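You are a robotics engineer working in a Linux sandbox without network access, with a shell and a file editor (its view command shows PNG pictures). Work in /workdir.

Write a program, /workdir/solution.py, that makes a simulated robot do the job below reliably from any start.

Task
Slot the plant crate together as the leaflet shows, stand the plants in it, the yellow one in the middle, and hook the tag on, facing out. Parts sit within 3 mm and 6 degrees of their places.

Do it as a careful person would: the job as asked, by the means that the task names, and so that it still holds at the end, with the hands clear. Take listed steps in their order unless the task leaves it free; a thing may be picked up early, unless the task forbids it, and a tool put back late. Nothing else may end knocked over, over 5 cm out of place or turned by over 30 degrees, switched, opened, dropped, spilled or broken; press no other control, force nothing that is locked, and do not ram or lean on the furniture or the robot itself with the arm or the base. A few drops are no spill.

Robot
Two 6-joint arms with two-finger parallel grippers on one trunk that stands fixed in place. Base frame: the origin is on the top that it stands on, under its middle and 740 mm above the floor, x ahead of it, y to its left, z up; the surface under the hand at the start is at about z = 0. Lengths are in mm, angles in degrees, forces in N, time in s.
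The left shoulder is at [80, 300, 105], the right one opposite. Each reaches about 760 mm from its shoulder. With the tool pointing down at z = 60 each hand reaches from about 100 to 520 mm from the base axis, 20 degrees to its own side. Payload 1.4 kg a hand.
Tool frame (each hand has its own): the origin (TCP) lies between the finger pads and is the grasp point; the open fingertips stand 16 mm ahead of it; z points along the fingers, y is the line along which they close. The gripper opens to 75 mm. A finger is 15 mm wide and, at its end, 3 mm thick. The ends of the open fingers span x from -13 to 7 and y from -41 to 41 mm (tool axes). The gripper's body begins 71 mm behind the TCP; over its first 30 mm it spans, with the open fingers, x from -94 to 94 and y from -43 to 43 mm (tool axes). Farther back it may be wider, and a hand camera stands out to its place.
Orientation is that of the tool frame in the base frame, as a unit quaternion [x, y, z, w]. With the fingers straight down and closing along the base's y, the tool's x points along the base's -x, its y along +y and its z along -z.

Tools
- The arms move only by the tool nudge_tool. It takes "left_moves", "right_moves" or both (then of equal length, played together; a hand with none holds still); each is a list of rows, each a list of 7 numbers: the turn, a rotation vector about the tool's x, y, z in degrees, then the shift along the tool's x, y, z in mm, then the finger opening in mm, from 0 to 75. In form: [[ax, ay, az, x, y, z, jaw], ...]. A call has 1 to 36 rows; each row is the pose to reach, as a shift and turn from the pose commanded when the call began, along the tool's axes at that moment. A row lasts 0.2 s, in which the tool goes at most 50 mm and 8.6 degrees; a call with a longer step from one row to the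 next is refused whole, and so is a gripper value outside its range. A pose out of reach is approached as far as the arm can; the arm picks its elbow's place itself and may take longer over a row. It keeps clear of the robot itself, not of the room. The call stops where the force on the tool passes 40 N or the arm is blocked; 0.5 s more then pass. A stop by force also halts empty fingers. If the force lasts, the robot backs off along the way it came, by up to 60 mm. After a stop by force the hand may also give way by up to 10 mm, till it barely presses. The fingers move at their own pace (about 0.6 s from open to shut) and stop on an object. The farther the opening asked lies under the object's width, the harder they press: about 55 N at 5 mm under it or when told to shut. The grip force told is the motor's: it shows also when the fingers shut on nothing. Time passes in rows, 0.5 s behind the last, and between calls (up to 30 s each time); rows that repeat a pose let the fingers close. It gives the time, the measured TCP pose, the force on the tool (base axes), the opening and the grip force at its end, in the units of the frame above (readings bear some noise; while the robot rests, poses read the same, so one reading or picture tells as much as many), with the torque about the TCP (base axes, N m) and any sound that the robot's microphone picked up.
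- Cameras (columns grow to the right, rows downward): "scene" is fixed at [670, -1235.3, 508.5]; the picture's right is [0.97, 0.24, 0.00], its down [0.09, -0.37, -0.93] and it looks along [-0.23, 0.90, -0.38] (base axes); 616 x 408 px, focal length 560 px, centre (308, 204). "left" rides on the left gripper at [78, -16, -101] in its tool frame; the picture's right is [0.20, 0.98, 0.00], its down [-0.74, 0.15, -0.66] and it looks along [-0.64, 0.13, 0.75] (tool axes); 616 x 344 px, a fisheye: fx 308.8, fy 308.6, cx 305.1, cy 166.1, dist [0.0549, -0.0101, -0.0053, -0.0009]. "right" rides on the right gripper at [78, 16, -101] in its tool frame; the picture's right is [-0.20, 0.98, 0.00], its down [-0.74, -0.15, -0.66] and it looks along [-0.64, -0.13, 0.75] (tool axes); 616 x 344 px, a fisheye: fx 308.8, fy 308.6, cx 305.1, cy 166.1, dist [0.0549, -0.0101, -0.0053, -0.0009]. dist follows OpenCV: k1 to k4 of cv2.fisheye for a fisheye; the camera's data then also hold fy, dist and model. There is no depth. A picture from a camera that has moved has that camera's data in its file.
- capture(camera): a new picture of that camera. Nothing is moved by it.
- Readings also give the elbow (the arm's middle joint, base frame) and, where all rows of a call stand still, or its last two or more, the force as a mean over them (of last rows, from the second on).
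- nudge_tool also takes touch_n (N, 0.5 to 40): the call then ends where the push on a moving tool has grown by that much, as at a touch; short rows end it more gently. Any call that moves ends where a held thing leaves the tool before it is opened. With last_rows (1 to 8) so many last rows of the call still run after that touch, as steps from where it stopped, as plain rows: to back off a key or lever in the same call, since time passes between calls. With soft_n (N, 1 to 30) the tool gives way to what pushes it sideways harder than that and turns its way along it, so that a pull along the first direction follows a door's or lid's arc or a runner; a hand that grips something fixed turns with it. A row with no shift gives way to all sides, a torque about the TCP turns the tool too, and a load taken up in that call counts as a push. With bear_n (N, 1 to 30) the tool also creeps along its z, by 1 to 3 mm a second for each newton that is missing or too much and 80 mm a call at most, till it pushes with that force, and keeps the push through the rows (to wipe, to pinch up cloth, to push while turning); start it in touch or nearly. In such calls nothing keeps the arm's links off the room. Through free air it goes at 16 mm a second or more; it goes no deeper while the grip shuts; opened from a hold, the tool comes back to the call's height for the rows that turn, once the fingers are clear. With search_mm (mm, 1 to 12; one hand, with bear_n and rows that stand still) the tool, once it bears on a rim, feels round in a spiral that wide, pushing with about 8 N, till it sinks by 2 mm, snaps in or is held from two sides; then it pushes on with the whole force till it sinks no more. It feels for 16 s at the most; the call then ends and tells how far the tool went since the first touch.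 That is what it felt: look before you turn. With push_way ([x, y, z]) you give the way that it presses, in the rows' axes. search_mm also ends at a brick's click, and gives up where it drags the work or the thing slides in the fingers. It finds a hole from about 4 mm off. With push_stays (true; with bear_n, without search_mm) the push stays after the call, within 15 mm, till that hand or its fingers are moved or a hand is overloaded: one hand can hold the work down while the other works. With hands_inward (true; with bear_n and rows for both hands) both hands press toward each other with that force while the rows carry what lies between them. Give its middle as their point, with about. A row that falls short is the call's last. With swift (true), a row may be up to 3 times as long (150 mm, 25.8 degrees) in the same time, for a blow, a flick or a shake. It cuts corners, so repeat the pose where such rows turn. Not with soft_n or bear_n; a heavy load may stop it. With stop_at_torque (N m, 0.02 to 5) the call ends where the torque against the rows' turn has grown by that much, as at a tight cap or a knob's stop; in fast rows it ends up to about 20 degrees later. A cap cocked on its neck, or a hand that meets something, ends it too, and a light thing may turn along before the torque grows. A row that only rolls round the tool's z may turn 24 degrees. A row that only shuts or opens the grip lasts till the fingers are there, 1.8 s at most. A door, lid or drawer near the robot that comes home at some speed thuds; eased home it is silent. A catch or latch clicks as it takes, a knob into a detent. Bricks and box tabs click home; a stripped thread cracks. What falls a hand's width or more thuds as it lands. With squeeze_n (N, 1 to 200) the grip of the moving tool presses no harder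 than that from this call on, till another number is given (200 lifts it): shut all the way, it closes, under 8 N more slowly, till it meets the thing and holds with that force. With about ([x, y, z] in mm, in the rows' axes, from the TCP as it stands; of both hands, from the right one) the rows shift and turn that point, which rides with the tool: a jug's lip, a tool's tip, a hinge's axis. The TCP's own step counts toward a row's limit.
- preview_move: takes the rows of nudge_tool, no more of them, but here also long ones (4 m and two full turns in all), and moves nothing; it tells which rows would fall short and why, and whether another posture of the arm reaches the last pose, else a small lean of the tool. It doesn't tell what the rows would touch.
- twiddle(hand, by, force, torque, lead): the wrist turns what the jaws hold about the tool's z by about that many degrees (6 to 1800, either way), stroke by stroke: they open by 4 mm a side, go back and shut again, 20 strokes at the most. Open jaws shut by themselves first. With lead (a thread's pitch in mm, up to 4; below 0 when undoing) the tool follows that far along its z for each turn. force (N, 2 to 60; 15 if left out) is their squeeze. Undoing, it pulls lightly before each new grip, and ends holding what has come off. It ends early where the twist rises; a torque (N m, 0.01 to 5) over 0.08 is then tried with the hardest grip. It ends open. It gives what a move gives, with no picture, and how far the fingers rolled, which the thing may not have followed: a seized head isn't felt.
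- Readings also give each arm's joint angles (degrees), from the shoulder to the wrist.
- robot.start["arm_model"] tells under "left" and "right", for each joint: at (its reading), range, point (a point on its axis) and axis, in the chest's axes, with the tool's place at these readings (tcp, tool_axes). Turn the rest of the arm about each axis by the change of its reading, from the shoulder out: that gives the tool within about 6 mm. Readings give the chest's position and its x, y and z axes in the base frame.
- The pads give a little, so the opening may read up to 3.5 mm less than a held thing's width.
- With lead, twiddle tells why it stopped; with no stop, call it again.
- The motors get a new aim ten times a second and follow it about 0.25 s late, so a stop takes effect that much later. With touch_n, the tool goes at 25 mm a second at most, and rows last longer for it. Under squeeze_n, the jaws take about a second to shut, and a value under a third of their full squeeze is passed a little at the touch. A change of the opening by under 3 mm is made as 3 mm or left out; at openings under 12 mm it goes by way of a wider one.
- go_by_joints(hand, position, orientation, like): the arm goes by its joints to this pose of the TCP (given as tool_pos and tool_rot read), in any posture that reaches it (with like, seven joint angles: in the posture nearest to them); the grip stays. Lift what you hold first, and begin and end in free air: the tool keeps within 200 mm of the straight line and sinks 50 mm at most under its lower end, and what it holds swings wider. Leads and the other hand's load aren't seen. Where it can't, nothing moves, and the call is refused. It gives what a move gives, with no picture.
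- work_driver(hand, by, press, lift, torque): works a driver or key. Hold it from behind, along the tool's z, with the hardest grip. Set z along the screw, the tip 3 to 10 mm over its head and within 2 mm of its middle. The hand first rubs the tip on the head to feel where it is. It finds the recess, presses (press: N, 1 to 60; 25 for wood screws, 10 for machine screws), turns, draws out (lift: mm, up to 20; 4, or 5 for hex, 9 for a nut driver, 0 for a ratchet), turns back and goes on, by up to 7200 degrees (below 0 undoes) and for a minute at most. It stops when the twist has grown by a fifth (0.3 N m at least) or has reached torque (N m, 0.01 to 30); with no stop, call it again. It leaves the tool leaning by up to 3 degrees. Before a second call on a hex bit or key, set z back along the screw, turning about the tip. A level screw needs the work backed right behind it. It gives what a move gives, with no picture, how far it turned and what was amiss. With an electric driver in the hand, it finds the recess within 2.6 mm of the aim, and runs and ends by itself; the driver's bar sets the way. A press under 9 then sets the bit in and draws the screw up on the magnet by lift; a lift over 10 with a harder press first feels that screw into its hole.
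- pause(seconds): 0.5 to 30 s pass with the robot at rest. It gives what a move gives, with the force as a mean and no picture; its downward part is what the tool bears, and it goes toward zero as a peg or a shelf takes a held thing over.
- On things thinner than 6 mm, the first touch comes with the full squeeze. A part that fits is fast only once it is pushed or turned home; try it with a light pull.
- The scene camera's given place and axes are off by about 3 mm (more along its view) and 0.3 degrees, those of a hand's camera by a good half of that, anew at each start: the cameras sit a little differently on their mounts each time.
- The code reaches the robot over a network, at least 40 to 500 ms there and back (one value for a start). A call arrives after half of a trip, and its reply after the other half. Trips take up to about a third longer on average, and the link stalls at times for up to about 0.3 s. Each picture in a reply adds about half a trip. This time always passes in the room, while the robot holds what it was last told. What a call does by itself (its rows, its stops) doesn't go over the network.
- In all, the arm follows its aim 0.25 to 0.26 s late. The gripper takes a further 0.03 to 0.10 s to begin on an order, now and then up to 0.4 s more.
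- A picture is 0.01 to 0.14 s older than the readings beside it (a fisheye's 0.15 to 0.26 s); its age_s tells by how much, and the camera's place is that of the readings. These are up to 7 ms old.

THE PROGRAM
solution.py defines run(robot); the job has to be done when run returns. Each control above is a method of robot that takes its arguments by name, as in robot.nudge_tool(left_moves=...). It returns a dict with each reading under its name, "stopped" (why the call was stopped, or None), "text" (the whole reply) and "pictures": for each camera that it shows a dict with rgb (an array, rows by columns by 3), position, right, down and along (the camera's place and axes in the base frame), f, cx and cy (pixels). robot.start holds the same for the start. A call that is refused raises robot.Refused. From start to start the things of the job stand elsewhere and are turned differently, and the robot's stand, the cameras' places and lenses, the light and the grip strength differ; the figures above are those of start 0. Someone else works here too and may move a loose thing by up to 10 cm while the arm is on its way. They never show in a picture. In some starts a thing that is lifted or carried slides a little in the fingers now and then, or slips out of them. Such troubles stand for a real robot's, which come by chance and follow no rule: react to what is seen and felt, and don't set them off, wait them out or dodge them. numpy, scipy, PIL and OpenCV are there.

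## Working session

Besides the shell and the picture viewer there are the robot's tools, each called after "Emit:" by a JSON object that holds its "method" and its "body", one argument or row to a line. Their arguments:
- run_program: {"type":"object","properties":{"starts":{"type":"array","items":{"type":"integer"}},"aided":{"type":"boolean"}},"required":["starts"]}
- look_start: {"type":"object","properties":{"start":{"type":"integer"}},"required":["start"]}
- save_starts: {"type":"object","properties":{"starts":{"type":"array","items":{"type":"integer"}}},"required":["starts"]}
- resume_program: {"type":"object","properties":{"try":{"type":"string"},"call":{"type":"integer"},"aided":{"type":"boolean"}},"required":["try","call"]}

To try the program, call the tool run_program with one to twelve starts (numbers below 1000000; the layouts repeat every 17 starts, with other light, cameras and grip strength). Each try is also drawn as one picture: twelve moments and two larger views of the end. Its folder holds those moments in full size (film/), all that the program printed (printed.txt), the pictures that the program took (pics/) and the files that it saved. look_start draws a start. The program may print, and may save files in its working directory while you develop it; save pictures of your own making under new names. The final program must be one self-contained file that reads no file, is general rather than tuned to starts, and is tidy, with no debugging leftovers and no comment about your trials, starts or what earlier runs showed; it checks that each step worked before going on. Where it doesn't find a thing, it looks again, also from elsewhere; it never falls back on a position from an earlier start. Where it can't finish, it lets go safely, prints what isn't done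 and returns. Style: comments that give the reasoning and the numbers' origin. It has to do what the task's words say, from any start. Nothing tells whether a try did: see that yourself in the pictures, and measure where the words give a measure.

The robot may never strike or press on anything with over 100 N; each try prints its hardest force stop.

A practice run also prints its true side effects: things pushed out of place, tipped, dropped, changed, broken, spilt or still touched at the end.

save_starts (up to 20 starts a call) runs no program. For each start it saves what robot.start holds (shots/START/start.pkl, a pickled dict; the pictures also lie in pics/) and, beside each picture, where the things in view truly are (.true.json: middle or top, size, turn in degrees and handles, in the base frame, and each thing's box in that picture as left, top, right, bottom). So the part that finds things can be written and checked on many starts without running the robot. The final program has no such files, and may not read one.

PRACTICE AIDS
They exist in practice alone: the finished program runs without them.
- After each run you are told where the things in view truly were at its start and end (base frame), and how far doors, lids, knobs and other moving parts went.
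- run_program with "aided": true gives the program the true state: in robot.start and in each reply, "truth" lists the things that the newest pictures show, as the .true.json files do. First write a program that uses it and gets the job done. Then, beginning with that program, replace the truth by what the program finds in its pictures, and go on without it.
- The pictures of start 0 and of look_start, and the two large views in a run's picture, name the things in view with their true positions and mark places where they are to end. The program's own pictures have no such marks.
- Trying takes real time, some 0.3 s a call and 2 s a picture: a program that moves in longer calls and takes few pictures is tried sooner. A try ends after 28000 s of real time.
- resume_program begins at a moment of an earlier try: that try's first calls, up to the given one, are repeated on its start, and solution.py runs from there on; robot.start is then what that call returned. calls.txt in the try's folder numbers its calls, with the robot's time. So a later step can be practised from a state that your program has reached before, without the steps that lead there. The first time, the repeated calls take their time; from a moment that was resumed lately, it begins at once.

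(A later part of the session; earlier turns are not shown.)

```bash
cd /workdir; cat src/a_shapes.py src/c_arm.py
```

```text
"""Slot the plant crate together, stand the plants in it and hook the tag on.

The right arm does all of it; the left one stays where it is, clear of the leaflet.
The joint readings are degrees off while the joinery has 0.75 mm of play, so every
fit is made by the hand camera: outlines of the kit's parts are matched to the
picture, and a Kalman filter keeps the arm's errors, the places of the things and
the seat of the held part in the fingers.  Lengths are in mm, angles in degrees.
"""
import contextlib
import functools
import itertools
from dataclasses import dataclass

import cv2
import numpy as np
from scipy.linalg import block_diag
from scipy.optimize import least_squares
from scipy.spatial import ConvexHull, cKDTree
from scipy.spatial.transform import Rotation


class Retry(Exception):
    """The step at hand has to be planned anew."""


class Moved(Retry):
    """A thing is not where the map has it."""

    def __init__(self, thing):
        super().__init__('the %s is not where it was' % thing.name)
        self.thing = thing


class GiveUp(Exception):
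    """The job cannot be finished."""


# ---------------------------------------------------------------- poses (4 x 4)

inv = np.linalg.inv
norm = np.linalg.norm
UP = np.array([0., 0., 1.])


def pose(rotation=np.eye(3), position=(0, 0, 0)):
    position = np.asarray(position, float)
    T = np.zeros(np.broadcast_shapes(rotation.shape[:-2], position.shape[:-1]) + (4, 4))
    T[..., :3, :3], T[..., :3, 3], T[..., 3, 3] = rotation, position, 1
    return T


def turn(vector):
    vector = np.asarray(vector, float)
    matrices = Rotation.from_rotvec(vector.reshape(-1, 3), degrees=True).as_matrix()
    return matrices.reshape(vector.shape + (3,))


def turn_of(T):
    vectors = Rotation.from_matrix(T[..., :3, :3].reshape(-1, 3, 3)).as_rotvec(degrees=True)
    return vectors.reshape(T.shape[:-2] + (3,))


def twist(v):
    """Pose from a shift and a rotation vector."""
    return pose(turn(v[..., 3:]), v[..., :3])


def untwist(T):
    return np.concatenate([T[..., :3, 3], turn_of(T)], -1)


def flat(x=0., y=0., yaw=0., z=0.):
    return pose(turn([0, 0, yaw]), (x, y, z))


def yaw_of(T):
    return np.degrees(np.arctan2(T[1, 0], T[0, 0]))


def shifted(T, shift):
    return pose(position=shift) @ T


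def backed(T, distance):
    """The tool pose drawn back along its fingers."""
    return T @ flat(z=-distance)


def aim(position, heading, tilt):
    """Tool pose that closes level, its fingers tilted from straight down toward the heading."""
    return pose(turn([0, 0, heading]) @ turn([0, -tilt, 0]) @ np.diag([-1., 1, -1]), position)


def apply(T, points):
    return np.asarray(points) @ np.swapaxes(T[..., :3, :3], -1, -2) + T[..., None, :3, 3]


def unit(v):
    return v / (norm(v, axis=-1, keepdims=True) + 1e-12)


# ---------------------------------------------------------------- the kit
# All sizes were measured on the kit with the hand camera.

class Shape:
    """Edge samples to match in pictures, boxes that hide edges, and solids to keep clear of."""

    def __init__(self, is_round=False):
        self.points, self.tangents, self.bevels = np.zeros((3, 0, 3))
        self.line, self.weight = np.zeros(0, int), np.zeros(0)
        self.boxes, self.solids, self.is_round = [], [], is_round

    def add(self, points, tangents, weight=1., bevel=(0, 0, 0)):
        """The bevel leads from the axis of a rounded edge out to where a sharp one would be."""
        self.points = np.vstack([self.points, points])
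        self.tangents = np.vstack([self.tangents, tangents])
        self.bevels = np.vstack([self.bevels, np.tile(bevel, (len(points), 1))])
        self.line = np.r_[self.line, np.full(len(points), self.line.max(initial=0) + 1)]
        self.weight = np.r_[self.weight, np.full(len(points), weight)]

    def edge(self, a, b, weight=1., count=None, bevel=(0, 0, 0)):
        a, b = np.array(a, float), np.array(b, float)
        length = norm(b - a)
        count = count or max(3, round(length / (1.5 if length < 30 else 3)))
        end = min(1 / length, .2)  # corners are blurred in the picture
        along = end + (1 - 2 * end) * (np.arange(count) + .5) / count
        self.add(a + along[:, None] * (b - a), np.tile(unit(b - a), (count, 1)), weight, bevel)

    def loop(self, corners, z, weight=1., count=None):
        for a, b in zip(corners, np.roll(corners, -1, 0)):
            self.edge((*a, z), (*b, z), weight, count)

    def prism(self, corners, low, high, weight=1., count=None):
        self.loop(corners, low, weight, count)
        self.loop(corners, high, weight, count)
        for corner in corners:
            self.edge((*corner, low), (*corner, high), weight)

    def arc(self, x, z, radius, first=0, last=354, count=60):
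        a = np.radians(np.linspace(first, last, count))
        self.add(np.c_[x + radius * np.cos(a), radius * np.sin(a), np.full(count, z)],
                 np.c_[-np.sin(a), np.cos(a), np.zeros(count)])

    def box(self, x0, x1, y0, y1, z0, z1):
        self.boxes.append([[x0, y0, z0], [x1, y1, z1]])

    def solid(self, x, y, length, width, low, high, radius=0.):
        self.solids.append([x, y, (low + high) / 2, length / 2, width / 2, (high - low) / 2, radius])

    def block(self, x, y, length, width, low, high, weight=1.):
        self.prism(rectangle(x, y, length, width), low, high, weight)
        self.box(x - length / 2, x + length / 2, y - width / 2, y + width / 2, low, high)
        self.solid(x, y, length, width, low, high)

    def skin(self):
        """Points (x, y, z, radius) that stand for the shape while it is carried."""
        x, y, z, dx, dy, dz, radius = self.solids[0]
        if self.is_round:
            plan = [(radius * np.cos(a), radius * np.sin(a)) for a in np.arange(8) * np.pi / 4]
        else:
            plan = itertools.product(np.linspace(-dx, dx, 2 + int(dx / 15)), (-dy, dy))
        return np.array([(x + a, y + b, z + c, 0) for a, b in plan for c in (-dz, 0, dz)])


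def rectangle(x, y, length, width):
    return np.array([(-1, -1), (1, -1), (1, 1), (-1, 1)]) * (length / 2, width / 2) + (x, y)


FLOOR_TOP, BOARD_TOP = 20., 8.
MORTISES = [(112, 45, 180), (112, -45, 90), (-112, 45, -90), (-112, -45, 0)]  # x, y, post's yaw
POT_HOLES, POT_HOLE_BOTTOM = (-66, 66, 0), 8.
POST_HEIGHT, TENON, SLAT_HEIGHT = 58., 11., 50.
GROOVE_OFFSET = -2.5  # of a groove's middle from the post's, toward the outside of the crate
TAG_ON_STAND = flat(0, -100, 0, 48)


def floor_shape():
    s = Shape()
    s.block(0, 0, 252, 118, 0, FLOOR_TOP, .3)  # rounded and pale like the table: counts less
    for x, y, _ in MORTISES:
        s.loop(rectangle(x, y, 14.5, 14.5), FLOOR_TOP, count=8)
    for x in POT_HOLES:
        s.arc(x, FLOOR_TOP, 22)
    return s


def post_shape():
    """Origin in the middle of the shoulder; the grooves, 7.5 wide and 6 deep, open to +x and +y."""
    s = Shape()
    h, e, a, b = 11.9, 5.9, GROOVE_OFFSET - 3.75, GROOVE_OFFSET + 3.75
    s.prism(np.array([(-h, -h), (h, -h), (h, a), (e, a), (e, b), (h, b),
                      (h, h), (b, h), (b, e), (a, e), (a, h), (-h, h)]), 0, POST_HEIGHT, count=6)
    for plan in (-h, h, -h, a), (-h, a, -h, h), (-h, e, -h, e), (b, h, b, h):
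        s.box(*plan, 0, POST_HEIGHT)
    s.loop(rectangle(0, 0, 13, 13), -TENON, count=8)
    for corner in rectangle(0, 0, 13, 13):
        s.edge((*corner, -TENON), (*corner, 0))
    s.box(-6.5, 6.5, -6.5, 6.5, -TENON, 1)
    s.solid(0, 0, 24, 24, -TENON, POST_HEIGHT)
    return s


def slat_shape(length):
    """Origin in the middle of the lower edge; the long edges are rounded, the ends cut square."""
    s = Shape()
    x, r = length / 2, 1.3
    for side in -1, 1:
        for z, out in (0, -r), (SLAT_HEIGHT, r):
            s.edge((-x, 3 * side, z), (x, 3 * side, z), bevel=(0, r * side, out))
            s.edge((x * side, -2.5, z), (x * side, 2.5, z), count=6)
        for y in -3, 3:
            s.edge((x * side, y, r), (x * side, y, SLAT_HEIGHT - r))
    s.box(-x, x, -3, 3, 0, SLAT_HEIGHT)
    s.solid(0, 0, length, 6, 0, SLAT_HEIGHT)
    return s


@functools.cache
def pot_shape(far=200., high=150.):
    """Origin under the pot; the outline is the one seen from (-far, 0, high)."""
    s = Shape(is_round=True)
    # The flanks lie where the sight lines touch the cone and the band that tops it.
    cone, band = np.degrees(np.arccos(np.clip([-(19 + .145 * high) / far, -26.4 / far], -.95, .95)))
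    for side in 1, -1:
        s.edge(turn([0, 0, side * cone]) @ (19, 0, 0), turn([0, 0, side * cone]) @ (23.9, 0, 34), count=20)
        s.edge(turn([0, 0, side * band]) @ (26.4, 0, 38), turn([0, 0, side * band]) @ (26.4, 0, 50), count=6)
    s.arc(0, 0, 19, *((cone + 8, 352 - cone, 20) if high > -10 else (0, 351, 40)))
    s.arc(0, 38, 26.4, band + 5, 355 - band, 24)
    if high < 60:
        s.arc(0, 50, 26.4, band + 5, 355 - band, 24)
    else:  # from above the rim shows against the soil, and at its sides
        s.arc(0, 50, 23.3, 95, 265, 30)
        s.arc(0, 50, 26.4, 70, band, 6)
        s.arc(0, 50, 26.4, 360 - band, 290, 6)
        share = (38 - s.points[:, 2:]) / (high - s.points[:, 2:])
        under_band = norm((s.points + share * ((-far, 0, high) - s.points))[:, :2], axis=1) < 26.9
        s.weight[under_band & (s.points[:, 2] < 37)] = 0
    for top in 10, 24:
        s.box(0, 12, -16 - .145 * top, 16 + .145 * top, top - 9, 50)
    s.box(0, 12, -24, 24, 36, 49)
    s.box(-15, 15, -22, 22, 55, 90)  # the flowers
    s.solid(0, 0, 0, 0, 0, 91, 26.5)
    return s


def tag_shape():
    """Origin under the middle of the hook's bridge; the writing faces -y."""
    s = Shape()
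    s.loop(np.array([(-25, -7), (25, -7), (25, -4), (12, -4),
                     (12, 7), (-12, 7), (-12, -4), (-25, -4)]), 3, count=8)
    for y, width, low in (-5.5, 50, -31), (5.5, 24, -12):  # the plate and the hook's leg
        s.loop(rectangle(0, y, width, 3), low, count=8)
        for corner in rectangle(0, y, width, 3):
            s.edge((*corner, low), (*corner, 3))
        s.box(-width / 2, width / 2, y - 1.5, y + 1.5, low, 3)
    s.box(-12, 12, -7, 7, 0, 3)
    s.solid(0, 0, 50, 14, -31, 3)
    return s


POST_SOCKETS = [flat(x, -110, yaw, 20) for x, yaw in ((-78, 0), (-26, 90), (26, 90), (78, 0))]
LONG_HOLDERS = [flat(0, y, 0, BOARD_TOP) for y in (60, 120)]
END_HOLDERS = [flat(x, -20, 0, BOARD_TOP) for x in (-58, 58)]


def rack_shape():
    """The board that holds the timber."""
    s = Shape()
    s.block(0, 0, 240, 300, 0, BOARD_TOP, .4)
    s.block(0, -110, 210, 40, BOARD_TOP, 20, .5)
    for holders, length in (LONG_HOLDERS, 140), (END_HOLDERS, 50):
        for holder, side in itertools.product(holders, (-7.6, 7.6)):
            s.block(holder[0, 3], holder[1, 3] + side, length, 8.2, BOARD_TOP, 19.5, .3)
    return s


def tray_shape():
    """The board that holds the plants, with the tag's stand."""
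    s = Shape()
    s.block(0, 0, 240, 300, 0, BOARD_TOP, .4)
    s.block(*TAG_ON_STAND[:2, 3], 80, 6, BOARD_TOP, TAG_ON_STAND[2, 3])
    return s


@dataclass(eq=False)
class Kind:
    """How one kind of part is taken and fitted."""
    name: str
    shape: Shape
    width: float       # between the fingers
    opening: float     # of the fingers on the way in
    release: float     # of the fingers when letting go
    squeeze: float     # N
    grasps: list       # (tool pose on the part, cost)
    yaws: tuple        # turns that leave the part looking the same
    run_in: float      # the fingers are clear of the part this far back along the tool
    lift: float        # the part is free of its holder this far up
    rims: tuple        # the part meets a rim of its seat this far above home
    foot: float        # height on the part of the face that meets the rim
    play: tuple        # at the rim: along x, along y, and half the length that has to go in
    doubt: tuple       # how far the camera may misjudge x, y and yaw
    slack: tuple       # how far the part may stray in its seat: shift and turn


def grasps(x, z, headings, tilts, best):
    """The camera sees most of the work at the best tilt, so others cost a little."""
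    return [(aim((x, 0, z), h, t), abs(t - best) / 10) for h in headings for t in tilts]


POST = Kind('post', post_shape(), 24, 44, 38, 200,
            grasps(0, 44, (0, 90, 180, 270), range(5, 50, 5), 15), (0,),
            45, 25, (TENON,), -TENON, (.75, .75, 0), (.6, .3, 0), (.6, .6, .1, .15, .15, 2))
LONG = Kind('long slat', slat_shape(210), 6, 30, 22, 200,
            grasps(-62, 42, (0,), range(0, 40, 5), 15), (0, 180),
            35, 22, (POST_HEIGHT,), 0, (1, .75, 105), (.8, .3, .2), (.7, .6, .1, .7, .05, .25))
END = Kind('end slat', slat_shape(76), 6, 30, 20, 200,
           grasps(0, 42, (0,), range(5, 55, 5), 15), (0, 180),
           40, 25, (POST_HEIGHT,), 0, (1, .75, 38), (.8, .3, .3), (.7, .6, .1, .7, .1, .6))
# A plant is taken by the band under its rim, and gently; the farthest ones need the fingertips.
POT = Kind('plant', pot_shape(), 53, 75, 62, 10,
           [(backed(aim((-3, 0, 55 - t / 9), 0, t), short), abs(t - 20) / 10 + short)
            for short in (0, 6) for t in (*range(10, 50, 5), *range(50, 66, 3))],
           tuple(range(0, 360, 15)), 70, 25, (12,), 0, (2.5, 2.5, 0), (1, 1, 0), (1.5, 1.5, .3, .7, .7, .01))
# The tag is held by the fingertips, as one of them has to pass between the slat and the flowers.
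TAG = Kind('tag', tag_shape(), 14, 34, 20, 15,
           [(backed(T, 8) @ flat(x=x), cost + x / 2) for x in (0, 5)
            for T, cost in grasps(0, 0, (0, 180), np.arange(20, 56, 2.5), 25)], (0,),
           35, 42, (31, 12), -12, (2, 1, 12), (.5, .5, .5), (1.5, .7, .2, 1.5, .3, 1.5))


class Piece:
    """A shape and its pose on the thing that bears it."""

    def __init__(self, shape, at=np.eye(4), kind=None):
        self.shape, self.kind = shape, kind
        self.settle(at)

    def settle(self, at):
        self.at = self.rest = at

    def likely(self):
        """Where it was seen last, but standing as gravity makes it."""
        stray = inv(self.rest) @ self.at
        return self.rest @ flat(*np.clip(stray[:2, 3], -3, 3), yaw_of(stray))


class Thing:
    """Pieces that stand level and move together; slot is their place in the filter's state."""

    def __init__(self, name, slot, pieces):
        self.name, self.slot, self.pieces = name, slot, pieces
        self.z, self.known = 0., False

    def of(self, kind):
        return [p for p in self.pieces if p.kind is kind]

    @property
    def ample(self):
        """So many edge samples tell the thing from a chance match."""
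        return 40 if self.pieces[0].kind else 100


# ---------------------------------------------------------------- the arm

JOINTS = [0, 1, 3, 4, 5, 6]  # the third of the seven readings belongs to no joint


class Arm:
    """Kinematics of the right arm; every method also takes stacks of joint angles or poses."""

    def __init__(self, start):
        model = start['arm_model']['right']
< truncated lines 373-429 >
... = slice(6, 12)    # backlash and reading noise; new after every move
    MOUNT = slice(12, 18)  # the camera on its bracket
    GRIP = slice(18, 24)   # the held part in the fingers, in tool axes
    THINGS = 24            # then x, y and yaw of each thing

    def __init__(self, arm, q, things):
        self.arm, self.q, self.grasp = arm, q, np.eye(4)
        self.x = np.zeros(self.THINGS + 3 * things)
        self.P = np.eye(len(self.x))
        # The first joint's offset only turns the whole map, so it can stay near zero.
        self.reset(self.OFFSET, 0, (.2, 1.5, 1.5, 2.5, 3, 3))
        self.reset(self.MOUNT, 0, (1.3, 1.3, 1.8, .15, .15, .15))
        self.moved(q)

    def reset(self, slot, value, spread):
        self.x[slot], self.P[slot, :], self.P[:, slot] = value, 0, 0
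        self.loosen(slot, spread)

    def loosen(self, slot, spread):
        self.P[slot, slot] += np.diag(np.square(spread))

    def moved(self, q):
        way = np.abs(q - self.q)
        self.loosen(self.OFFSET, np.sqrt(np.r_[.0005 * way[0], np.full(5, .0025 * way[1:].sum())]))
        self.reset(self.SLOP, 0, (.15, .1, .1, .15, .15, .15))
        self.q = q

    @property
    def offset(self):
        return self.x[self.OFFSET]

    def tool(self, x=None):
        x = self.x if x is None else x
        return self.arm.forward(self.q + x[..., self.OFFSET] + x[..., self.SLOP])

    def camera(self, x=None):
        x = self.x if x is None else x
        return self.tool(x) @ CAMERA @ twist(x[..., self.MOUNT])

    def in_hand(self, x=None):
        x = self.x if x is None else x
        return twist(x[..., self.GRIP]) @ self.grasp

    def place(self, thing, x=None):
        s = (self.x if x is None else x)[..., thing.slot]
        return pose(turn(s[..., 2:] * UP), s * (1, 1, 0) + thing.z * UP)

    def expect(self, where):
        """Pose in the camera frame of what lies at where(x), its slope in x, and its covariance."""
        states = self.x + .01 * np.vstack([np.zeros(len(self.x)), np.eye(len(self.x))])
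        T = inv(self.camera(states)) @ where(states)
        slope = untwist(inv(T[0]) @ T[1:]).T / .01
        return T[0], slope, slope @ self.P @ slope.T + np.diag(np.square([.05] * 3 + [.03] * 3))

    def update(self, expected, slope, spread, match):
        gain = self.P @ slope.T @ inv(spread)
        self.x = self.x + gain @ untwist(inv(expected) @ match.T)
        self.P = self.P - gain @ (spread - match.covariance) @ gain.T
        self.P = (self.P + self.P.T) / 2


class Hand:
    """Moves the right hand.  Poses given to it are true ones; the command is kept in read terms."""
    # Enough to take up the friction and backlash of the joints that a descent leaves still.
    # Sideways, the swings of the first and the fifth joint nearly cancel at the fingers.
    DITHER = np.array([-.9, 0, 0, 0, -1.5, -1.5])

    def __init__(self, robot, things):
        self.robot, self.arm = robot, Arm(robot.start)
        self.belief = Belief(self.arm, self.arm.at, things)
        self.note(robot.start)
        self.command, self.jaw = self.belief.q, self.width
        self.lag = np.zeros(6)  # command minus joint angles at the end of an eased approach
        self.shunned = []  # poses that have led to trouble

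    def note(self, reply):
        read = pose(Rotation.from_quat(reply['right_tool_rot']).as_matrix(), reply['right_tool_pos'])
        self.belief.moved(self.refined(read, np.array(reply['right_joint angles'])[JOINTS]))
        self.width = reply['right_width']

    def refined(self, read, q):
        """Poses are read more finely than joint angles."""
        better = self.arm.inverse(read, q)
        return q if np.isnan(better).any() else better

    def look(self):
        """A picture is older than its readings, so it only counts once the soft arm has stopped swinging."""
        for _ in range(4):
            view = View(self.robot.capture(camera='right')['pictures']['right'], self.width)
            before, self.belief.q = self.belief.q, self.refined(view.read_pose @ inv(CAMERA), self.belief.q)
            if norm((self.arm.forward(self.belief.q) - self.arm.forward(before))[:3, 3]) < 1.3:
                break
            self.note(self.robot.pause(seconds=1))
        return view

    def joints(self, T):
        """Readings at which the tool truly is at T."""
        q = self.arm.inverse(T) - self.belief.offset
        if np.isnan(q).any():
            self.balk(T.reshape(-1, 4, 4)[-1], 'a pose is out of reach')
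        return q

    def balk(self, T, why):
        self.shunned.append(T)
        raise Retry(why)

    def play(self, path, jaw=None, **options):
        """One row for each set of joint angles, and one more so that the arm is at rest for a picture."""
        goal = self.arm.forward(path[-1] + self.belief.offset)
        if (self.arm.room(np.array(path)) < -2).any():
            self.balk(goal, 'a pose is out of reach')
        self.jaw = self.jaw if jaw is None else jaw
        path = list(path) + [path[-1]]
        for first in range(0, len(path), 36):
            part = np.array(path[first:first + 36])
            steps = untwist(inv(self.arm.forward(self.command)) @ self.arm.forward(part))
            rows = np.c_[steps[:, 3:], steps[:, :3], np.full(len(part), self.jaw)]
            try:
                reply = self.robot.nudge_tool(right_moves=rows.tolist(), **options)
            except self.robot.Refused as why:
                self.balk(goal, 'a move was refused: %s' % why)
            self.note(reply)
            if reply['stopped'] or 'out of reach' in reply['text']:
                self.command = self.belief.q  # the command stays about where the tool got to
                if 'left the tool' in reply['text']:
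                    raise Retry('a part has slipped')
                self.balk(goal, reply['stopped'] or 'a row fell short')
            self.command = part[-1]

    def rows(self, knots, pace=35.):
        """Joint angles along straight runs from the command through the knots, pace mm a row at most."""
        path, last = [], self.command
        for knot in knots:
            fine = self.arm.forward(np.linspace(last, knot, 21))
            steps = untwist(inv(fine[:-1]) @ fine[1:])
            count = 20 * max(norm(steps[:, :3], axis=1).max() / pace, norm(steps[:, 3:], axis=1).max() / 7.5)
            path += list(np.linspace(last, knot, int(count) + 2)[1:])
            last = knot
        return path

    def slide(self, shift, pace=8., **options):
        """Straight on by a true shift, whatever the command is ahead of the tool."""
        T = self.arm.forward(self.command + self.belief.offset)
        count = int(norm(shift) / pace) + 1
        self.play(self.joints(shifted(T, np.linspace(0, shift, count + 1)[1:])), **options)

    def line(self, T, away):
        """Joint angles from T + away to T; slow at the end, or the stretched arm swings by a centimetre."""
        far = norm(away)
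        distances = np.r_[np.arange(far, 14, -7), np.arange(min(14, far), 0, -2), 0]
        return self.joints(shifted(T, distances[:, None] * unit(away)))

    def straight(self, T, rest=0):
        """To T, which is turned much as the tool is, and stay there for so many rows."""
        line = self.line(T, (self.arm.forward(self.command + self.belief.offset) - T)[:3, 3])
        self.play(self.rows(line) + rest * [line[-1]])

    def ease(self, T, away, lead=()):
        """Come in straight from T + away, each joint from the same side every time.

        The joints stick and slip by over a millimetre in small moves, but such an approach
        ends at the same lag behind the command to about 0.3 mm, and the lag can be learnt.
        """
        line = self.line(T, away) + self.lag
        swing = [line[0] + share * self.DITHER for share in (0, 1, 1, .66, .33)]
        self.play(self.rows([*lead, line[0]], 20) + swing + list(line))

    def learn(self, reached, gain=1.):
        """Take the lag from the true pose in which the last eased approach ended."""
        self.lag = np.clip(self.lag + gain * (self.command - self.joints(reached) - self.lag), -2, 2)

    def set_jaw(self, opening, **options):
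        self.play([self.command] * 2, opening, **options)

    def relax(self):
        """Take the spring out of the soft joints, so that nothing jumps when the fingers open."""
        self.play(self.rows([self.belief.q], 8))


# ---------------------------------------------------------------- keeping clear

# Points on a finger (x, y outward from the pad, z, radius), then the body, camera and wrist.
FINGER_SKIN = np.array([(x, y, z, 1) for z, plan in {
    15: ((5, 1), (-6, 1)), 0: ((5, 1), (4, 6), (-15, 1)), -15: ((5, 1), (4, 12), (-27, 1)),
    -30: ((5, 1), (4, 18), (-20, 10), (-41, 1)), -46: ((4, 1), (4, 25), (-30, 14), (-64, 2)),
    -60: ((4, 25), (-45, 18), (-90, 4))}.items() for x, y in plan], float)
BODY_SKIN = np.array([(x, y, -86, 15) for x in (-10, -45, -80) for y in (-28, 28)]
                     + [(88, 18, -113, 24), (45, 10, -122, 12), (-45, 0, -125, 38), (-45, 0, -165, 42)], float)
# The arm's own column and the trunk's foot, neck and leaning pole, as solids (x, y, z, half sizes, radius).
TRUNK = [(60, -300, 85, 0, 0, 85, 48), (5, 0, 22, 0, 0, 23, 50), (5, 0, 75, 0, 0, 30, 30)] + [
    (-20 * i, 0, 100 + 55 * i, 0, 0, 28, 28) for i in range(1, 6)]
CRUISE = 92.  # the lowest point of hand and load travels this high: over the posts, which are 78
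OWN_ROOM = 400.  # the hand starts within this radius of its base, so nothing tall stands there


def skin(opening, load=None):
    finger = FINGER_SKIN + (0, opening / 2, 0, 0)
    return np.vstack([finger, finger * (1, -1, 1, 1), BODY_SKIN] + ([] if load is None else [load]))


def lowest(T, points):
    return (apply(T, points[:, :3])[..., 2] - points[:, 3]).min(-1)


class Space:
    """The solids on the table, inside a fence round the work: the leaflet stands just outside it."""

    def __init__(self, hand, bodies, without=()):
        self.arm = arm = hand.arm
        self.offset, self.shunned = hand.belief.offset, hand.shunned
        self.solids = [(np.eye(4), np.array(s, float)) for s in TRUNK]
        corners = [arm.around(a, OWN_ROOM, 0) for a in range(0, 360, 10)]
        for piece, T in bodies:
            corners += list(apply(T, piece.shape.skin()[:, :3]))
            if piece not in without:
                self.solids += [(inv(T), np.array(s)) for s in piece.shape.solids]
        self.fence = ConvexHull(np.array(corners)[:, :2]).equations

    def gaps(self, T, points, ground=0.):
        """Distance of the hand at the poses T from each solid, from the fence and from the ground."""
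        P, radius = apply(T, points[:, :3]).astype(np.float32), points[:, 3].astype(np.float32)
        gaps = []
        for back, s in self.solids:
            d = np.abs(apply(back.astype(np.float32), P) - s[:3].astype(np.float32)) - s[3:6].astype(np.float32)
            side = np.hypot(*np.maximum(d[..., :2], 0).T).T + np.minimum(d[..., :2].max(-1), 0) - s[6]
            gap = np.hypot(np.maximum(side, 0), np.maximum(d[..., 2], 0)) + np.minimum(np.maximum(side, d[..., 2]), 0)
            gaps.append((gap - radius).min(-1))
        # The leaflet leans back, so the fence may do so too.
        outside = (P[..., :2] @ self.fence[:, :2].T + self.fence[:, 2]).max(-1) - .25 * P[..., 2]
        gaps.append((25 - outside - radius).min(-1))
        gaps.append((P[..., 2] - radius).min(-1) - ground)
        return np.stack(gaps, -1)

    def cost(self, T, points):
        """How cramped the poses T are, for the hand and for the joints; infinite where they fail."""
        room = self.arm.room(self.arm.inverse(T) - self.offset)
        cost = np.full(room.shape, np.inf)
        able = room > 2
        if able.any():
            gaps = self.gaps(T[able], points)
            least = gaps.min(-1)  # the solids are a little too large, so a slight overlap may yet pass
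            cost[able] = (np.maximum(15 - room[able], 0) ** 2 / 10 + (np.maximum(12 - gaps, 0) ** 2).sum(-1) / 10
                          + np.where(least < -2, np.inf, 15 * np.maximum(2 - least, 0)))
            for bad in self.shunned:
                cost[able] += 25 * np.exp(-((untwist(inv(bad) @ T[able]) / np.repeat((50, 10), 3)) ** 2).sum(-1))
        return cost

    def above(self, T, points):
        """The nearest pose at cruising height; the wrist only gets there leaning outward or drawn in."""
        if lowest(T, points) >= CRUISE and self.arm.room(self.arm.inverse(T) - self.offset) > 2.5:
            return T
        out = turn([0, 0, self.arm.bearing(T[:3, 3])])
        ways = np.array(list(itertools.product(range(0, 35, 5), (0, 20, 45, 80, 130, 200), (0, 22))))
        poses = pose(turn(-ways[:, :1] * out[:, 1]) @ T[:3, :3], T[:3, 3] - ways[:, 1:2] * out[:, 0])
        poses[:, 2, 3] += np.maximum(CRUISE - lowest(poses, points), 0) + ways[:, 2]
        cost = self.cost(poses, points) + ways @ (.3, .08, .08)
        if np.isinf(cost.min()):
            raise Retry('no way up to cruising height')
        return poses[cost.argmin()]

    def route(self, start, end, points, rng, ground=0.):
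        """Knots of a way in joint space: straight if that is clear, else the best of random detours."""
        ends = self.arm.forward(np.array([start, end]) + self.offset)
        tight = self.gaps(ends, points, ground)
        share = np.linspace(0, 1, 9)[1:, None]

        def cost(vias):
            knots = np.concatenate([np.tile(start, (len(vias), 1, 1)), vias, np.tile(end, (len(vias), 1, 1))], 1)
            q = (knots[:, :-1, None] * (1 - share) + knots[:, 1:, None] * share).reshape(len(vias), -1, 6)
            T = self.arm.forward(q + self.offset)
            # 18 mm of air are wanted, less only near an end that is tighter itself.
            distance = norm(T[..., None, :3, 3] - ends[:, :3, 3], axis=-1)[..., None]
            wanted = np.minimum(18, (tight - 2 + .1 * distance).min(-2))
            short = np.maximum(wanted - self.gaps(T, points, ground), 0).max(-1)
            strain = (short ** 2).mean(1) + 10 * (np.maximum(1.5 - self.arm.room(q), 0) ** 2).mean(1)
            swing = norm(np.diff(knots, axis=1), axis=2).sum(1)
            length = distance[:, 0, 0, 0] + norm(np.diff(T[..., :3, 3], axis=1), axis=2).sum(1)
            return strain, strain + .01 * swing + .02 * length

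        best = np.linspace(start, end, 4)[1:3]
        strain, least = cost(best[None])
        if strain[0] < .3:
            return [end]
        size = min(norm(end - start) / 40 + .3, 1.5) * np.array([5, 10, 10, 10, 8, 10])
        for scale in 1, 1, .7, .5, .3, .2:
            common = rng.normal(size=(24, 1, 6))
            vias = best + scale * size * (.8 * common + .6 * rng.normal(size=(24, 2, 6)))
            total = cost(vias)[1]
            if total.min() < least:
                best, least = vias[total.argmin()], total.min()
        return [*best, end]
```

```bash
cd /workdir; sed -n 1,75p src/c_arm.py; cat src/b_vision.py
```

```text
# ---------------------------------------------------------------- the arm

JOINTS = [0, 1, 3, 4, 5, 6]  # the third of the seven readings belongs to no joint


class Arm:
    """Kinematics of the right arm; every method also takes stacks of joint angles or poses."""

    def __init__(self, start):
        model = start['arm_model']['right']
        chest = pose(np.array(start['chest axes'], float).T, start['chest position'])
        self.at, self.range = np.array(model['at'])[JOINTS], np.array(model['range'])[JOINTS]
        self.points = apply(chest, np.array(model['point'])[JOINTS])
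        self.axes = unit(np.array(model['axis'])[JOINTS] @ chest[:3, :3].T)
        self.cross = np.array([np.cross(np.eye(3), axis) for axis in self.axes])
        self.tool = chest @ pose(Rotation.from_matrix(np.array(model['tool_axes']).T).as_matrix(), model['tcp'])
        self.base = self.points[0] * (1, 1, 0)

    def links(self, q):
        a = np.radians(q - self.at)[..., None, None]
        R = np.eye(3) + np.sin(a) * self.cross + (1 - np.cos(a)) * (self.cross @ self.cross)
        M = pose(R, self.points - (R @ self.points[..., None])[..., 0])
        for i in range(1, 6):
            M[..., i, :, :] = M[..., i - 1, :, :] @ M[..., i, :, :]
        return M

    def forward(self, q):
        return self.links(q)[..., 5, :, :] @ self.tool

    def inverse(self, T, q=None):
        """Joint angles, elbow up, by damped least squares; NaN where the arm is too short."""
        if q is None:
            wrist = (T @ (-45, 0, -165, 1))[..., :3] - self.base  # where the last two axes meet
            bearing = np.degrees(np.arctan2(wrist[..., 1], wrist[..., 0]))
            roll = (bearing - np.degrees(np.arctan2(-T[..., 0, 1], T[..., 1, 1])) + 180) % 360 - 180
            q = np.stack(np.broadcast_arrays(bearing, 10, 95, 55, 90, roll), -1)
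        q = np.broadcast_to(q, T.shape[:-2] + (6,))
        for _ in range(30):
            M = self.links(q)
            tool = M[..., 5, :, :] @ self.tool
            error = np.concatenate([(T - tool)[..., :3, 3], 200 * np.radians(turn_of(T @ inv(tool)))], -1)
            if np.abs(error).max() < .01:
                break
            axes = (M[..., :3, :3] @ self.axes[..., None])[..., 0]
            points = (M[..., :3, :3] @ self.points[..., None])[..., 0] + M[..., :3, 3]
            J = np.concatenate([np.cross(axes, tool[..., None, :3, 3] - points), 200 * axes], -1)
            step = np.degrees(np.linalg.solve(J @ np.swapaxes(J, -1, -2) + 10 * np.eye(6), J @ error[..., None]))[..., 0]
            q = q + step / np.maximum(1, np.abs(step).max(-1, keepdims=True) / 25)
        return np.where(np.abs(error).max(-1, keepdims=True) < .1, q, np.nan)

    def room(self, q):
        """Degrees left to the nearest joint limit; the elbow counts as ending 15 short of straight."""
        low = self.range[:, 0] + (0, 0, 13, 0, 0, 0)
        return np.nan_to_num(np.minimum(q - low, self.range[:, 1] - q).min(-1), nan=-90)

    def bearing(self, point):
        x, y = (point - self.base)[:2]
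        return np.degrees(np.arctan2(y, x))

    def around(self, bearing, radius, z):
        return self.base + turn([0, 0, bearing]) @ (radius, 0, z)


class Belief:
    """Kalman filter over everything that the readings get wrong or do not tell."""
    OFFSET = slice(0, 6)   # true minus read joint angles; drifts slowly with the posture
    SLOP = slice(6, 12)    # backlash and reading noise; new after every move
    MOUNT = slice(12, 18)  # the camera on its bracket
    GRIP = slice(18, 24)   # the held part in the fingers, in tool axes
    THINGS = 24            # then x, y and yaw of each thing

    def __init__(self, arm, q, things):
        self.arm, self.q, self.grasp = arm, q, np.eye(4)
        self.x = np.zeros(self.THINGS + 3 * things)

# ---------------------------------------------------------------- pictures

# The hand camera on the tool, from the robot's description; the filter finds the rest.
CAMERA = pose(Rotation.from_matrix([[-.203, -.7405, -.643], [.979, -.1535, -.133],
                                    [0, -.655, .754]]).as_matrix(), (77.6, 16, -101.1))
# Corners of a finger in the tool frame; y counts outward from its pad.
FINGER = np.array([(4, 0, 16.5), (-4, 0, 16.5), (4, 2, 16.5), (3, 9, -7.5), (-17, 0, -3),
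                   (3, 25, -46), (-45, 1, -35), (4, 25, -68), (4, 0, -68), (-60, 1, -55)], float)
SIGHT = unit(np.array([-.45, -.05, .89]))  # from the camera past the fingertips, in tool axes
DIRECTIONS = 8  # edge directions told apart in a search


class View:
    """One picture of the hand camera, with the gripper masked out."""

    def __init__(self, picture, opening):
        axes = np.array([picture['right'], picture['down'], picture['along']], float).T
        self.read_pose = pose(Rotation.from_matrix(axes).as_matrix(), picture['position'])
        self.focal = np.array([picture['f'], picture['fy']])
        self.centre = np.array([picture['cx'], picture['cy']])
        self.lens = np.r_[np.asarray(picture['dist'])[::-1], 1]
        self.rgb = np.ascontiguousarray(picture['rgb'])
        self.image = cv2.GaussianBlur(self.rgb.astype(np.float32), (0, 0), .6)
        self.size = np.array(self.rgb.shape[1::-1])
        self.maps = {}
        free = np.ones(self.rgb.shape[:2], np.uint8)
        fingers = [(FINGER + (0, opening / 2, 0)) * (1, side, 1) for side in (-1, 1)]
        solids = [f[part] for f in fingers for part in (np.r_[0:5], np.r_[0, 3:10])]
        solids.append([(x, y, z) for x in (8, -60) for y in (-55, 55) for z in (-64, -90)])
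        for corners in solids:
            outline = self.project(apply(inv(CAMERA), corners)).astype(np.int32)
            cv2.fillConvexPoly(free, cv2.convexHull(outline), 0)
        self.free = cv2.erode(free, np.ones((11, 11), np.uint8))

    def bend(self, angle):
        return angle * np.polyval(self.lens, angle * angle)

    def project(self, points):
        r = np.hypot(points[..., 0], points[..., 1]) + 1e-9
        angle = np.minimum(np.arctan2(r, points[..., 2]), 1.5)
        return self.centre + self.focal * points[..., :2] * (self.bend(angle) / r)[..., None]

    def rays(self, pixels):
        d = (pixels - self.centre) / self.focal
        table = np.linspace(0, 1.4, 300)
        angle = np.interp(norm(d, axis=-1, keepdims=True), self.bend(table), table)
        return np.concatenate([unit(d) * np.sin(angle), np.cos(angle)], -1)

    def cells(self, pixels, before_fingers=False):
        """Row, column and whether the room shows there."""
        inside = ((pixels > 3) & (pixels < self.size - 4)).all(-1)
        column, row = np.moveaxis(np.clip(np.rint(pixels).astype(int), 0, self.size - 1), -1, 0)
        return row, column, inside & ((self.free[row, column] > 0) | before_fingers)

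    def edge_maps(self, blur):
        """How much each pixel looks like an edge in each direction, 0 to 1, spread by blur pixels."""
        if blur not in self.maps:
            image = np.sqrt(self.image + 8) * 2  # evens out the grain between dark and bright
            gx, gy = cv2.Sobel(image, cv2.CV_32F, 1, 0), cv2.Sobel(image, cv2.CV_32F, 0, 1)
            angles = np.arange(DIRECTIONS) * np.pi / DIRECTIONS
            across = np.array([contrast(gy * np.cos(a) - gx * np.sin(a)) for a in angles], np.float32)
            maps = np.clip((across - 2 * np.roll(across, DIRECTIONS // 2, 0)) / 6, 0, 1) * self.free
            square = np.ones((2 * blur + 1,) * 2, np.uint8)
            self.maps[blur] = np.array([cv2.GaussianBlur(cv2.dilate(m, square), (0, 0), .6 * blur)
                                        for m in maps])
        return self.maps[blur]

    def direction(self, points, tangents):
        d = self.project(points + tangents) - self.project(points)
        return np.rint(np.arctan2(d[..., 1], d[..., 0]) / np.pi * DIRECTIONS).astype(int) % DIRECTIONS


def contrast(step):
    """Size of a step in red, green and blue; a change of hue counts double."""
    return np.sqrt(step.mean(-1) ** 2 + 4 * step.var(-1))


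def facing(shape, T):
    """The shape and its pose T in the camera frame; a pot's outline is the one seen from there."""
    if not shape.is_round:
        return shape, T
    x, y, z = inv(T)[:3, 3]
    return (pot_shape(max(10, round(np.hypot(x, y), -1)), round(z, -1)),
            T @ flat(yaw=np.degrees(np.arctan2(-y, -x))))


def hidden(points, bodies):
    """Whether the sight line to each point (camera frame) passes through a box of the bodies."""
    result = np.zeros(len(points), bool)
    for shape, T in bodies:
        back = inv(T)
        ray = points @ back[:3, :3].T
        ray[np.abs(ray) < 1e-9] = 1e-9
        boxes = np.array(shape.boxes, float) + [[.05], [-.05]] - back[:3, 3]
        a, b = boxes[:, 0] / ray[:, None], boxes[:, 1] / ray[:, None]
        enter, leave = np.minimum(a, b).max(2), np.maximum(a, b).min(2)
        result |= ((enter < leave) & (enter < 1) & (leave > 0)).any(1)
    return result


class Samples:
    """The edge samples of the bodies (shape, pose in the camera frame) that the picture can show."""

    def __init__(self, view, bodies, others):
        count = len(bodies)
        bodies = [facing(shape, T) for shape, T in bodies + others]
        points = np.vstack([apply(T, s.points) for s, T in bodies])
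        tangents = np.vstack([s.tangents @ T[:3, :3].T for s, T in bodies])
        bevels = np.vstack([s.bevels @ T[:3, :3].T for s, T in bodies])
        owner = np.concatenate([np.full(len(s.line), i) for i, (s, _) in enumerate(bodies)])
        line = np.concatenate([s.line for s, _ in bodies]) + 1000 * owner
        weight = np.concatenate([s.weight for s, _ in bodies])
        pixels = view.project(points)
        along = view.project(points + .5 * tangents) - pixels
        end_on = norm(along, axis=1) * norm(points, axis=1) < .1 * view.focal[0]
        before_fingers = apply(CAMERA, points)[:, 0] > 6.5
        k = np.flatnonzero(view.cells(pixels, before_fingers)[2] & (points[:, 2] > 5) & ~end_on & (weight > 0))
        k = k[~hidden(points[k], bodies)]
        # A rounded edge shows inside the sharp one as an outline, and hardly at all as a crease.
        across = unit(np.cross(points, tangents))
        out, radius = (across * bevels).sum(1), norm(bevels, axis=1) / np.sqrt(2)
        points = points - (np.sign(out) * np.maximum(np.abs(out) - radius, 0))[:, None] * across
        pixels, weight = view.project(points), np.where(np.abs(out) < radius, .15, weight)
        # Two edges that run side by side under 2.5 pixels apart blur into one: leave both out.
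        a, b = k[cKDTree(pixels[k]).query_pairs(6, output_type='ndarray')].T
        along, apart = unit(along), pixels[a] - pixels[b]
        gap = np.abs(apart[:, 0] * along[a, 1] - apart[:, 1] * along[a, 0])
        clash = (line[a] != line[b]) & (np.abs((along[a] * along[b]).sum(1)) > .9) & (gap > .4) & (gap < 2.5)
        k = np.setdiff1d(k[owner[k] < count], np.r_[a[clash], b[clash]])
        self.points, self.tangents, self.pixels, self.along = points[k], tangents[k], pixels[k], along[k]
        self.owner, self.line, self.weight = owner[k], line[k], weight[k]


def find_edges(view, samples, reach):
    """For each sample: its normal, how far along it the picture has an edge, and how strong."""
    pixels, along, line = samples.pixels, samples.along, samples.line
    normal = along[:, ::-1] * (-1, 1)
    s = np.arange(-reach - 1, reach + 1.01, .5)
    grid = (pixels[:, None, None] + s[:, None, None] * normal[:, None, None]
            + np.array([-1, 0, 1])[:, None] * along[:, None, None])
    grid = grid.reshape(len(pixels), -1, 2).astype(np.float32)
    profile = cv2.remap(view.image, grid, None, cv2.INTER_CUBIC, borderMode=cv2.BORDER_REPLICATE)
    profile = profile.reshape(len(pixels), len(s), 3, 3).mean(2)
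    step, s = profile[:, 2:] - profile[:, :-2], s[1:-1]
    total, count = step.copy(), np.ones((len(pixels), 1, 1))
    for j in 1, 2:  # neighbours on the same edge vote together, against the wood's grain
        same = ((line[j:] == line[:-j]) & (norm(pixels[j:] - pixels[:-j], axis=1) < 9))[:, None, None]
        total[j:] += step[:-j] * same
        total[:-j] += step[j:] * same
        count[j:] += same
        count[:-j] += same
    size = contrast(total / count) * 8 / np.sqrt(np.abs(profile.mean((1, 2))) + 8)[:, None]
    peak = (size[:, 1:-1] >= size[:, :-2]) & (size[:, 1:-1] > size[:, 2:])
    score = np.where(peak, np.sqrt(size[:, 1:-1]) * np.exp(-.5 * (s[1:-1] / (.6 * reach)) ** 2), 0)
    i, j = np.arange(len(pixels)), score.argmax(1) + 1
    before, top, after = size[i, j - 1], size[i, j], size[i, j + 1]
    offset = s[j] + .25 * (before - after) / np.minimum(before - 2 * top + after, -1e-6)
    return normal, np.clip(offset, -reach - 1, reach + 1), np.where(score.max(1) > 0, top, 0)


@dataclass
class Match:
    T: np.ndarray            # pose in the camera frame
    covariance: np.ndarray   # of a twist in its own axes
    places: np.ndarray       # of the pieces on it
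    samples: Samples
    found: np.ndarray        # which samples lie on an edge of the picture
    surprise: float = 0.     # squared distance from the expected pose, in units of its spread

    @property
    def seen(self):
        return self.samples.weight.sum()

    @property
    def share(self):
        return (self.samples.weight * self.found).sum() / (self.seen + 5)


def posed(pieces, T):
    return [(p.shape, T @ p.at) for p in pieces]


def fit(view, pieces, expected, spread, others, T):
    """Pull the outline, starting at T, onto the picture's edges, against a prior pose of that covariance.

    The first piece is rigid; each of the others may stray on it by the slack of its seat.
    """
    likely = np.array([p.likely() for p in pieces])
    places, loose = likely.copy(), np.arange(1, len(pieces))
    prior = block_diag(inv(spread), *(np.diag(np.power(p.kind.slack, -2.)) for p in pieces[1:]))
    for reach in 7, 4, 3, 2, 2:
        samples = Samples(view, [(p.shape, T @ at) for p, at in zip(pieces, places)], others)
        if len(samples.line) < 12:
            return Match(T, spread, places, samples, np.zeros(len(samples.line), bool))
        normal, offset, strength = find_edges(view, samples, reach)
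        target = samples.pixels + normal * offset[:, None]
        trust = samples.weight * np.clip((strength - 1) / 5, 0, 1)
        local = apply(inv(T @ places)[samples.owner], samples.points[:, None])
        for _ in range(3):
            frames = (T @ places)[samples.owner]
            points = apply(frames, local)[:, 0]
            pixels = view.project(points)
            miss = ((target - pixels) * normal).sum(1)
            slope = 10 * ((view.project(points + .1 * np.eye(3)[:, None]) - pixels) * normal).sum(2).T
            whole, own = slope @ T[:3, :3], (slope[:, None] @ frames[:, :3, :3])[:, 0]
            own = np.c_[own, np.radians(np.cross(local[:, 0], own))]
            J = np.hstack([whole, np.radians(np.cross(apply(inv(T), points), whole))]
                          + [own * (samples.owner == i)[:, None] for i in loose])
            weighted = J.T * trust / (1 + (4 * miss / reach) ** 2) ** 2
            covariance = inv(weighted @ J + prior)
            strain = untwist(np.vstack([[inv(expected) @ T], (inv(likely) @ places)[1:]])).ravel()
            step = twist((covariance @ (weighted @ miss - prior @ strain)).reshape(-1, 6))
            T, places[1:] = T @ step[0], places[1:] @ step[1:]
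    allowed = .6 + .35 * view.focal[0] / norm(points, axis=1)  # pixels, and the outline's 0.35 mm
    return Match(T, covariance[:6, :6], places, samples, (np.abs(miss) < allowed) & (strength > 2.5))


def likely_poses(view, samples, expected, spread, rng, count=3):
    """The best few of many poses drawn from the prior, scored on the blurred edge maps."""
    k = rng.choice(len(samples.line), 150, p=samples.weight / samples.weight.sum())
    direction = view.direction(samples.points[k], samples.tangents[k])
    poses = expected @ twist(1.6 * rng.normal(size=(4000, 6)) @ np.linalg.cholesky(spread).T)
    pixels = view.project(apply(poses @ inv(expected), samples.points[k]))
    row, column, shows = view.cells(pixels)
    score = np.where(shows, view.edge_maps(2)[direction, row, column], .25).mean(1)
    best = []
    for _ in range(count):
        i = score.argmax()
        best.append(poses[i])
        score[np.abs(pixels[:, :15] - pixels[i, :15]).mean((1, 2)) < 2.5] = -1
    return best


def track(view, pieces, expected, spread, others, rng):
    """Fit from the expected pose and, unless that is plainly right, from other likely ones."""
    def surprise(match):
        jump = untwist(inv(expected) @ match.T)
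        return jump @ inv(spread) @ jump

    matches = [fit(view, pieces, expected, spread, others, expected)]
    if matches[0].share < .8:
        samples = Samples(view, posed(pieces, expected), others)
        if len(samples.line) >= 12:
            matches += [fit(view, pieces, expected, spread, others, start)
                        for start in likely_poses(view, samples, expected, spread, rng)]
    match = max(matches, key=lambda m: m.share - .005 * surprise(m) + .02 * (m is matches[0]))
    match.surprise = surprise(match)
    return match
```

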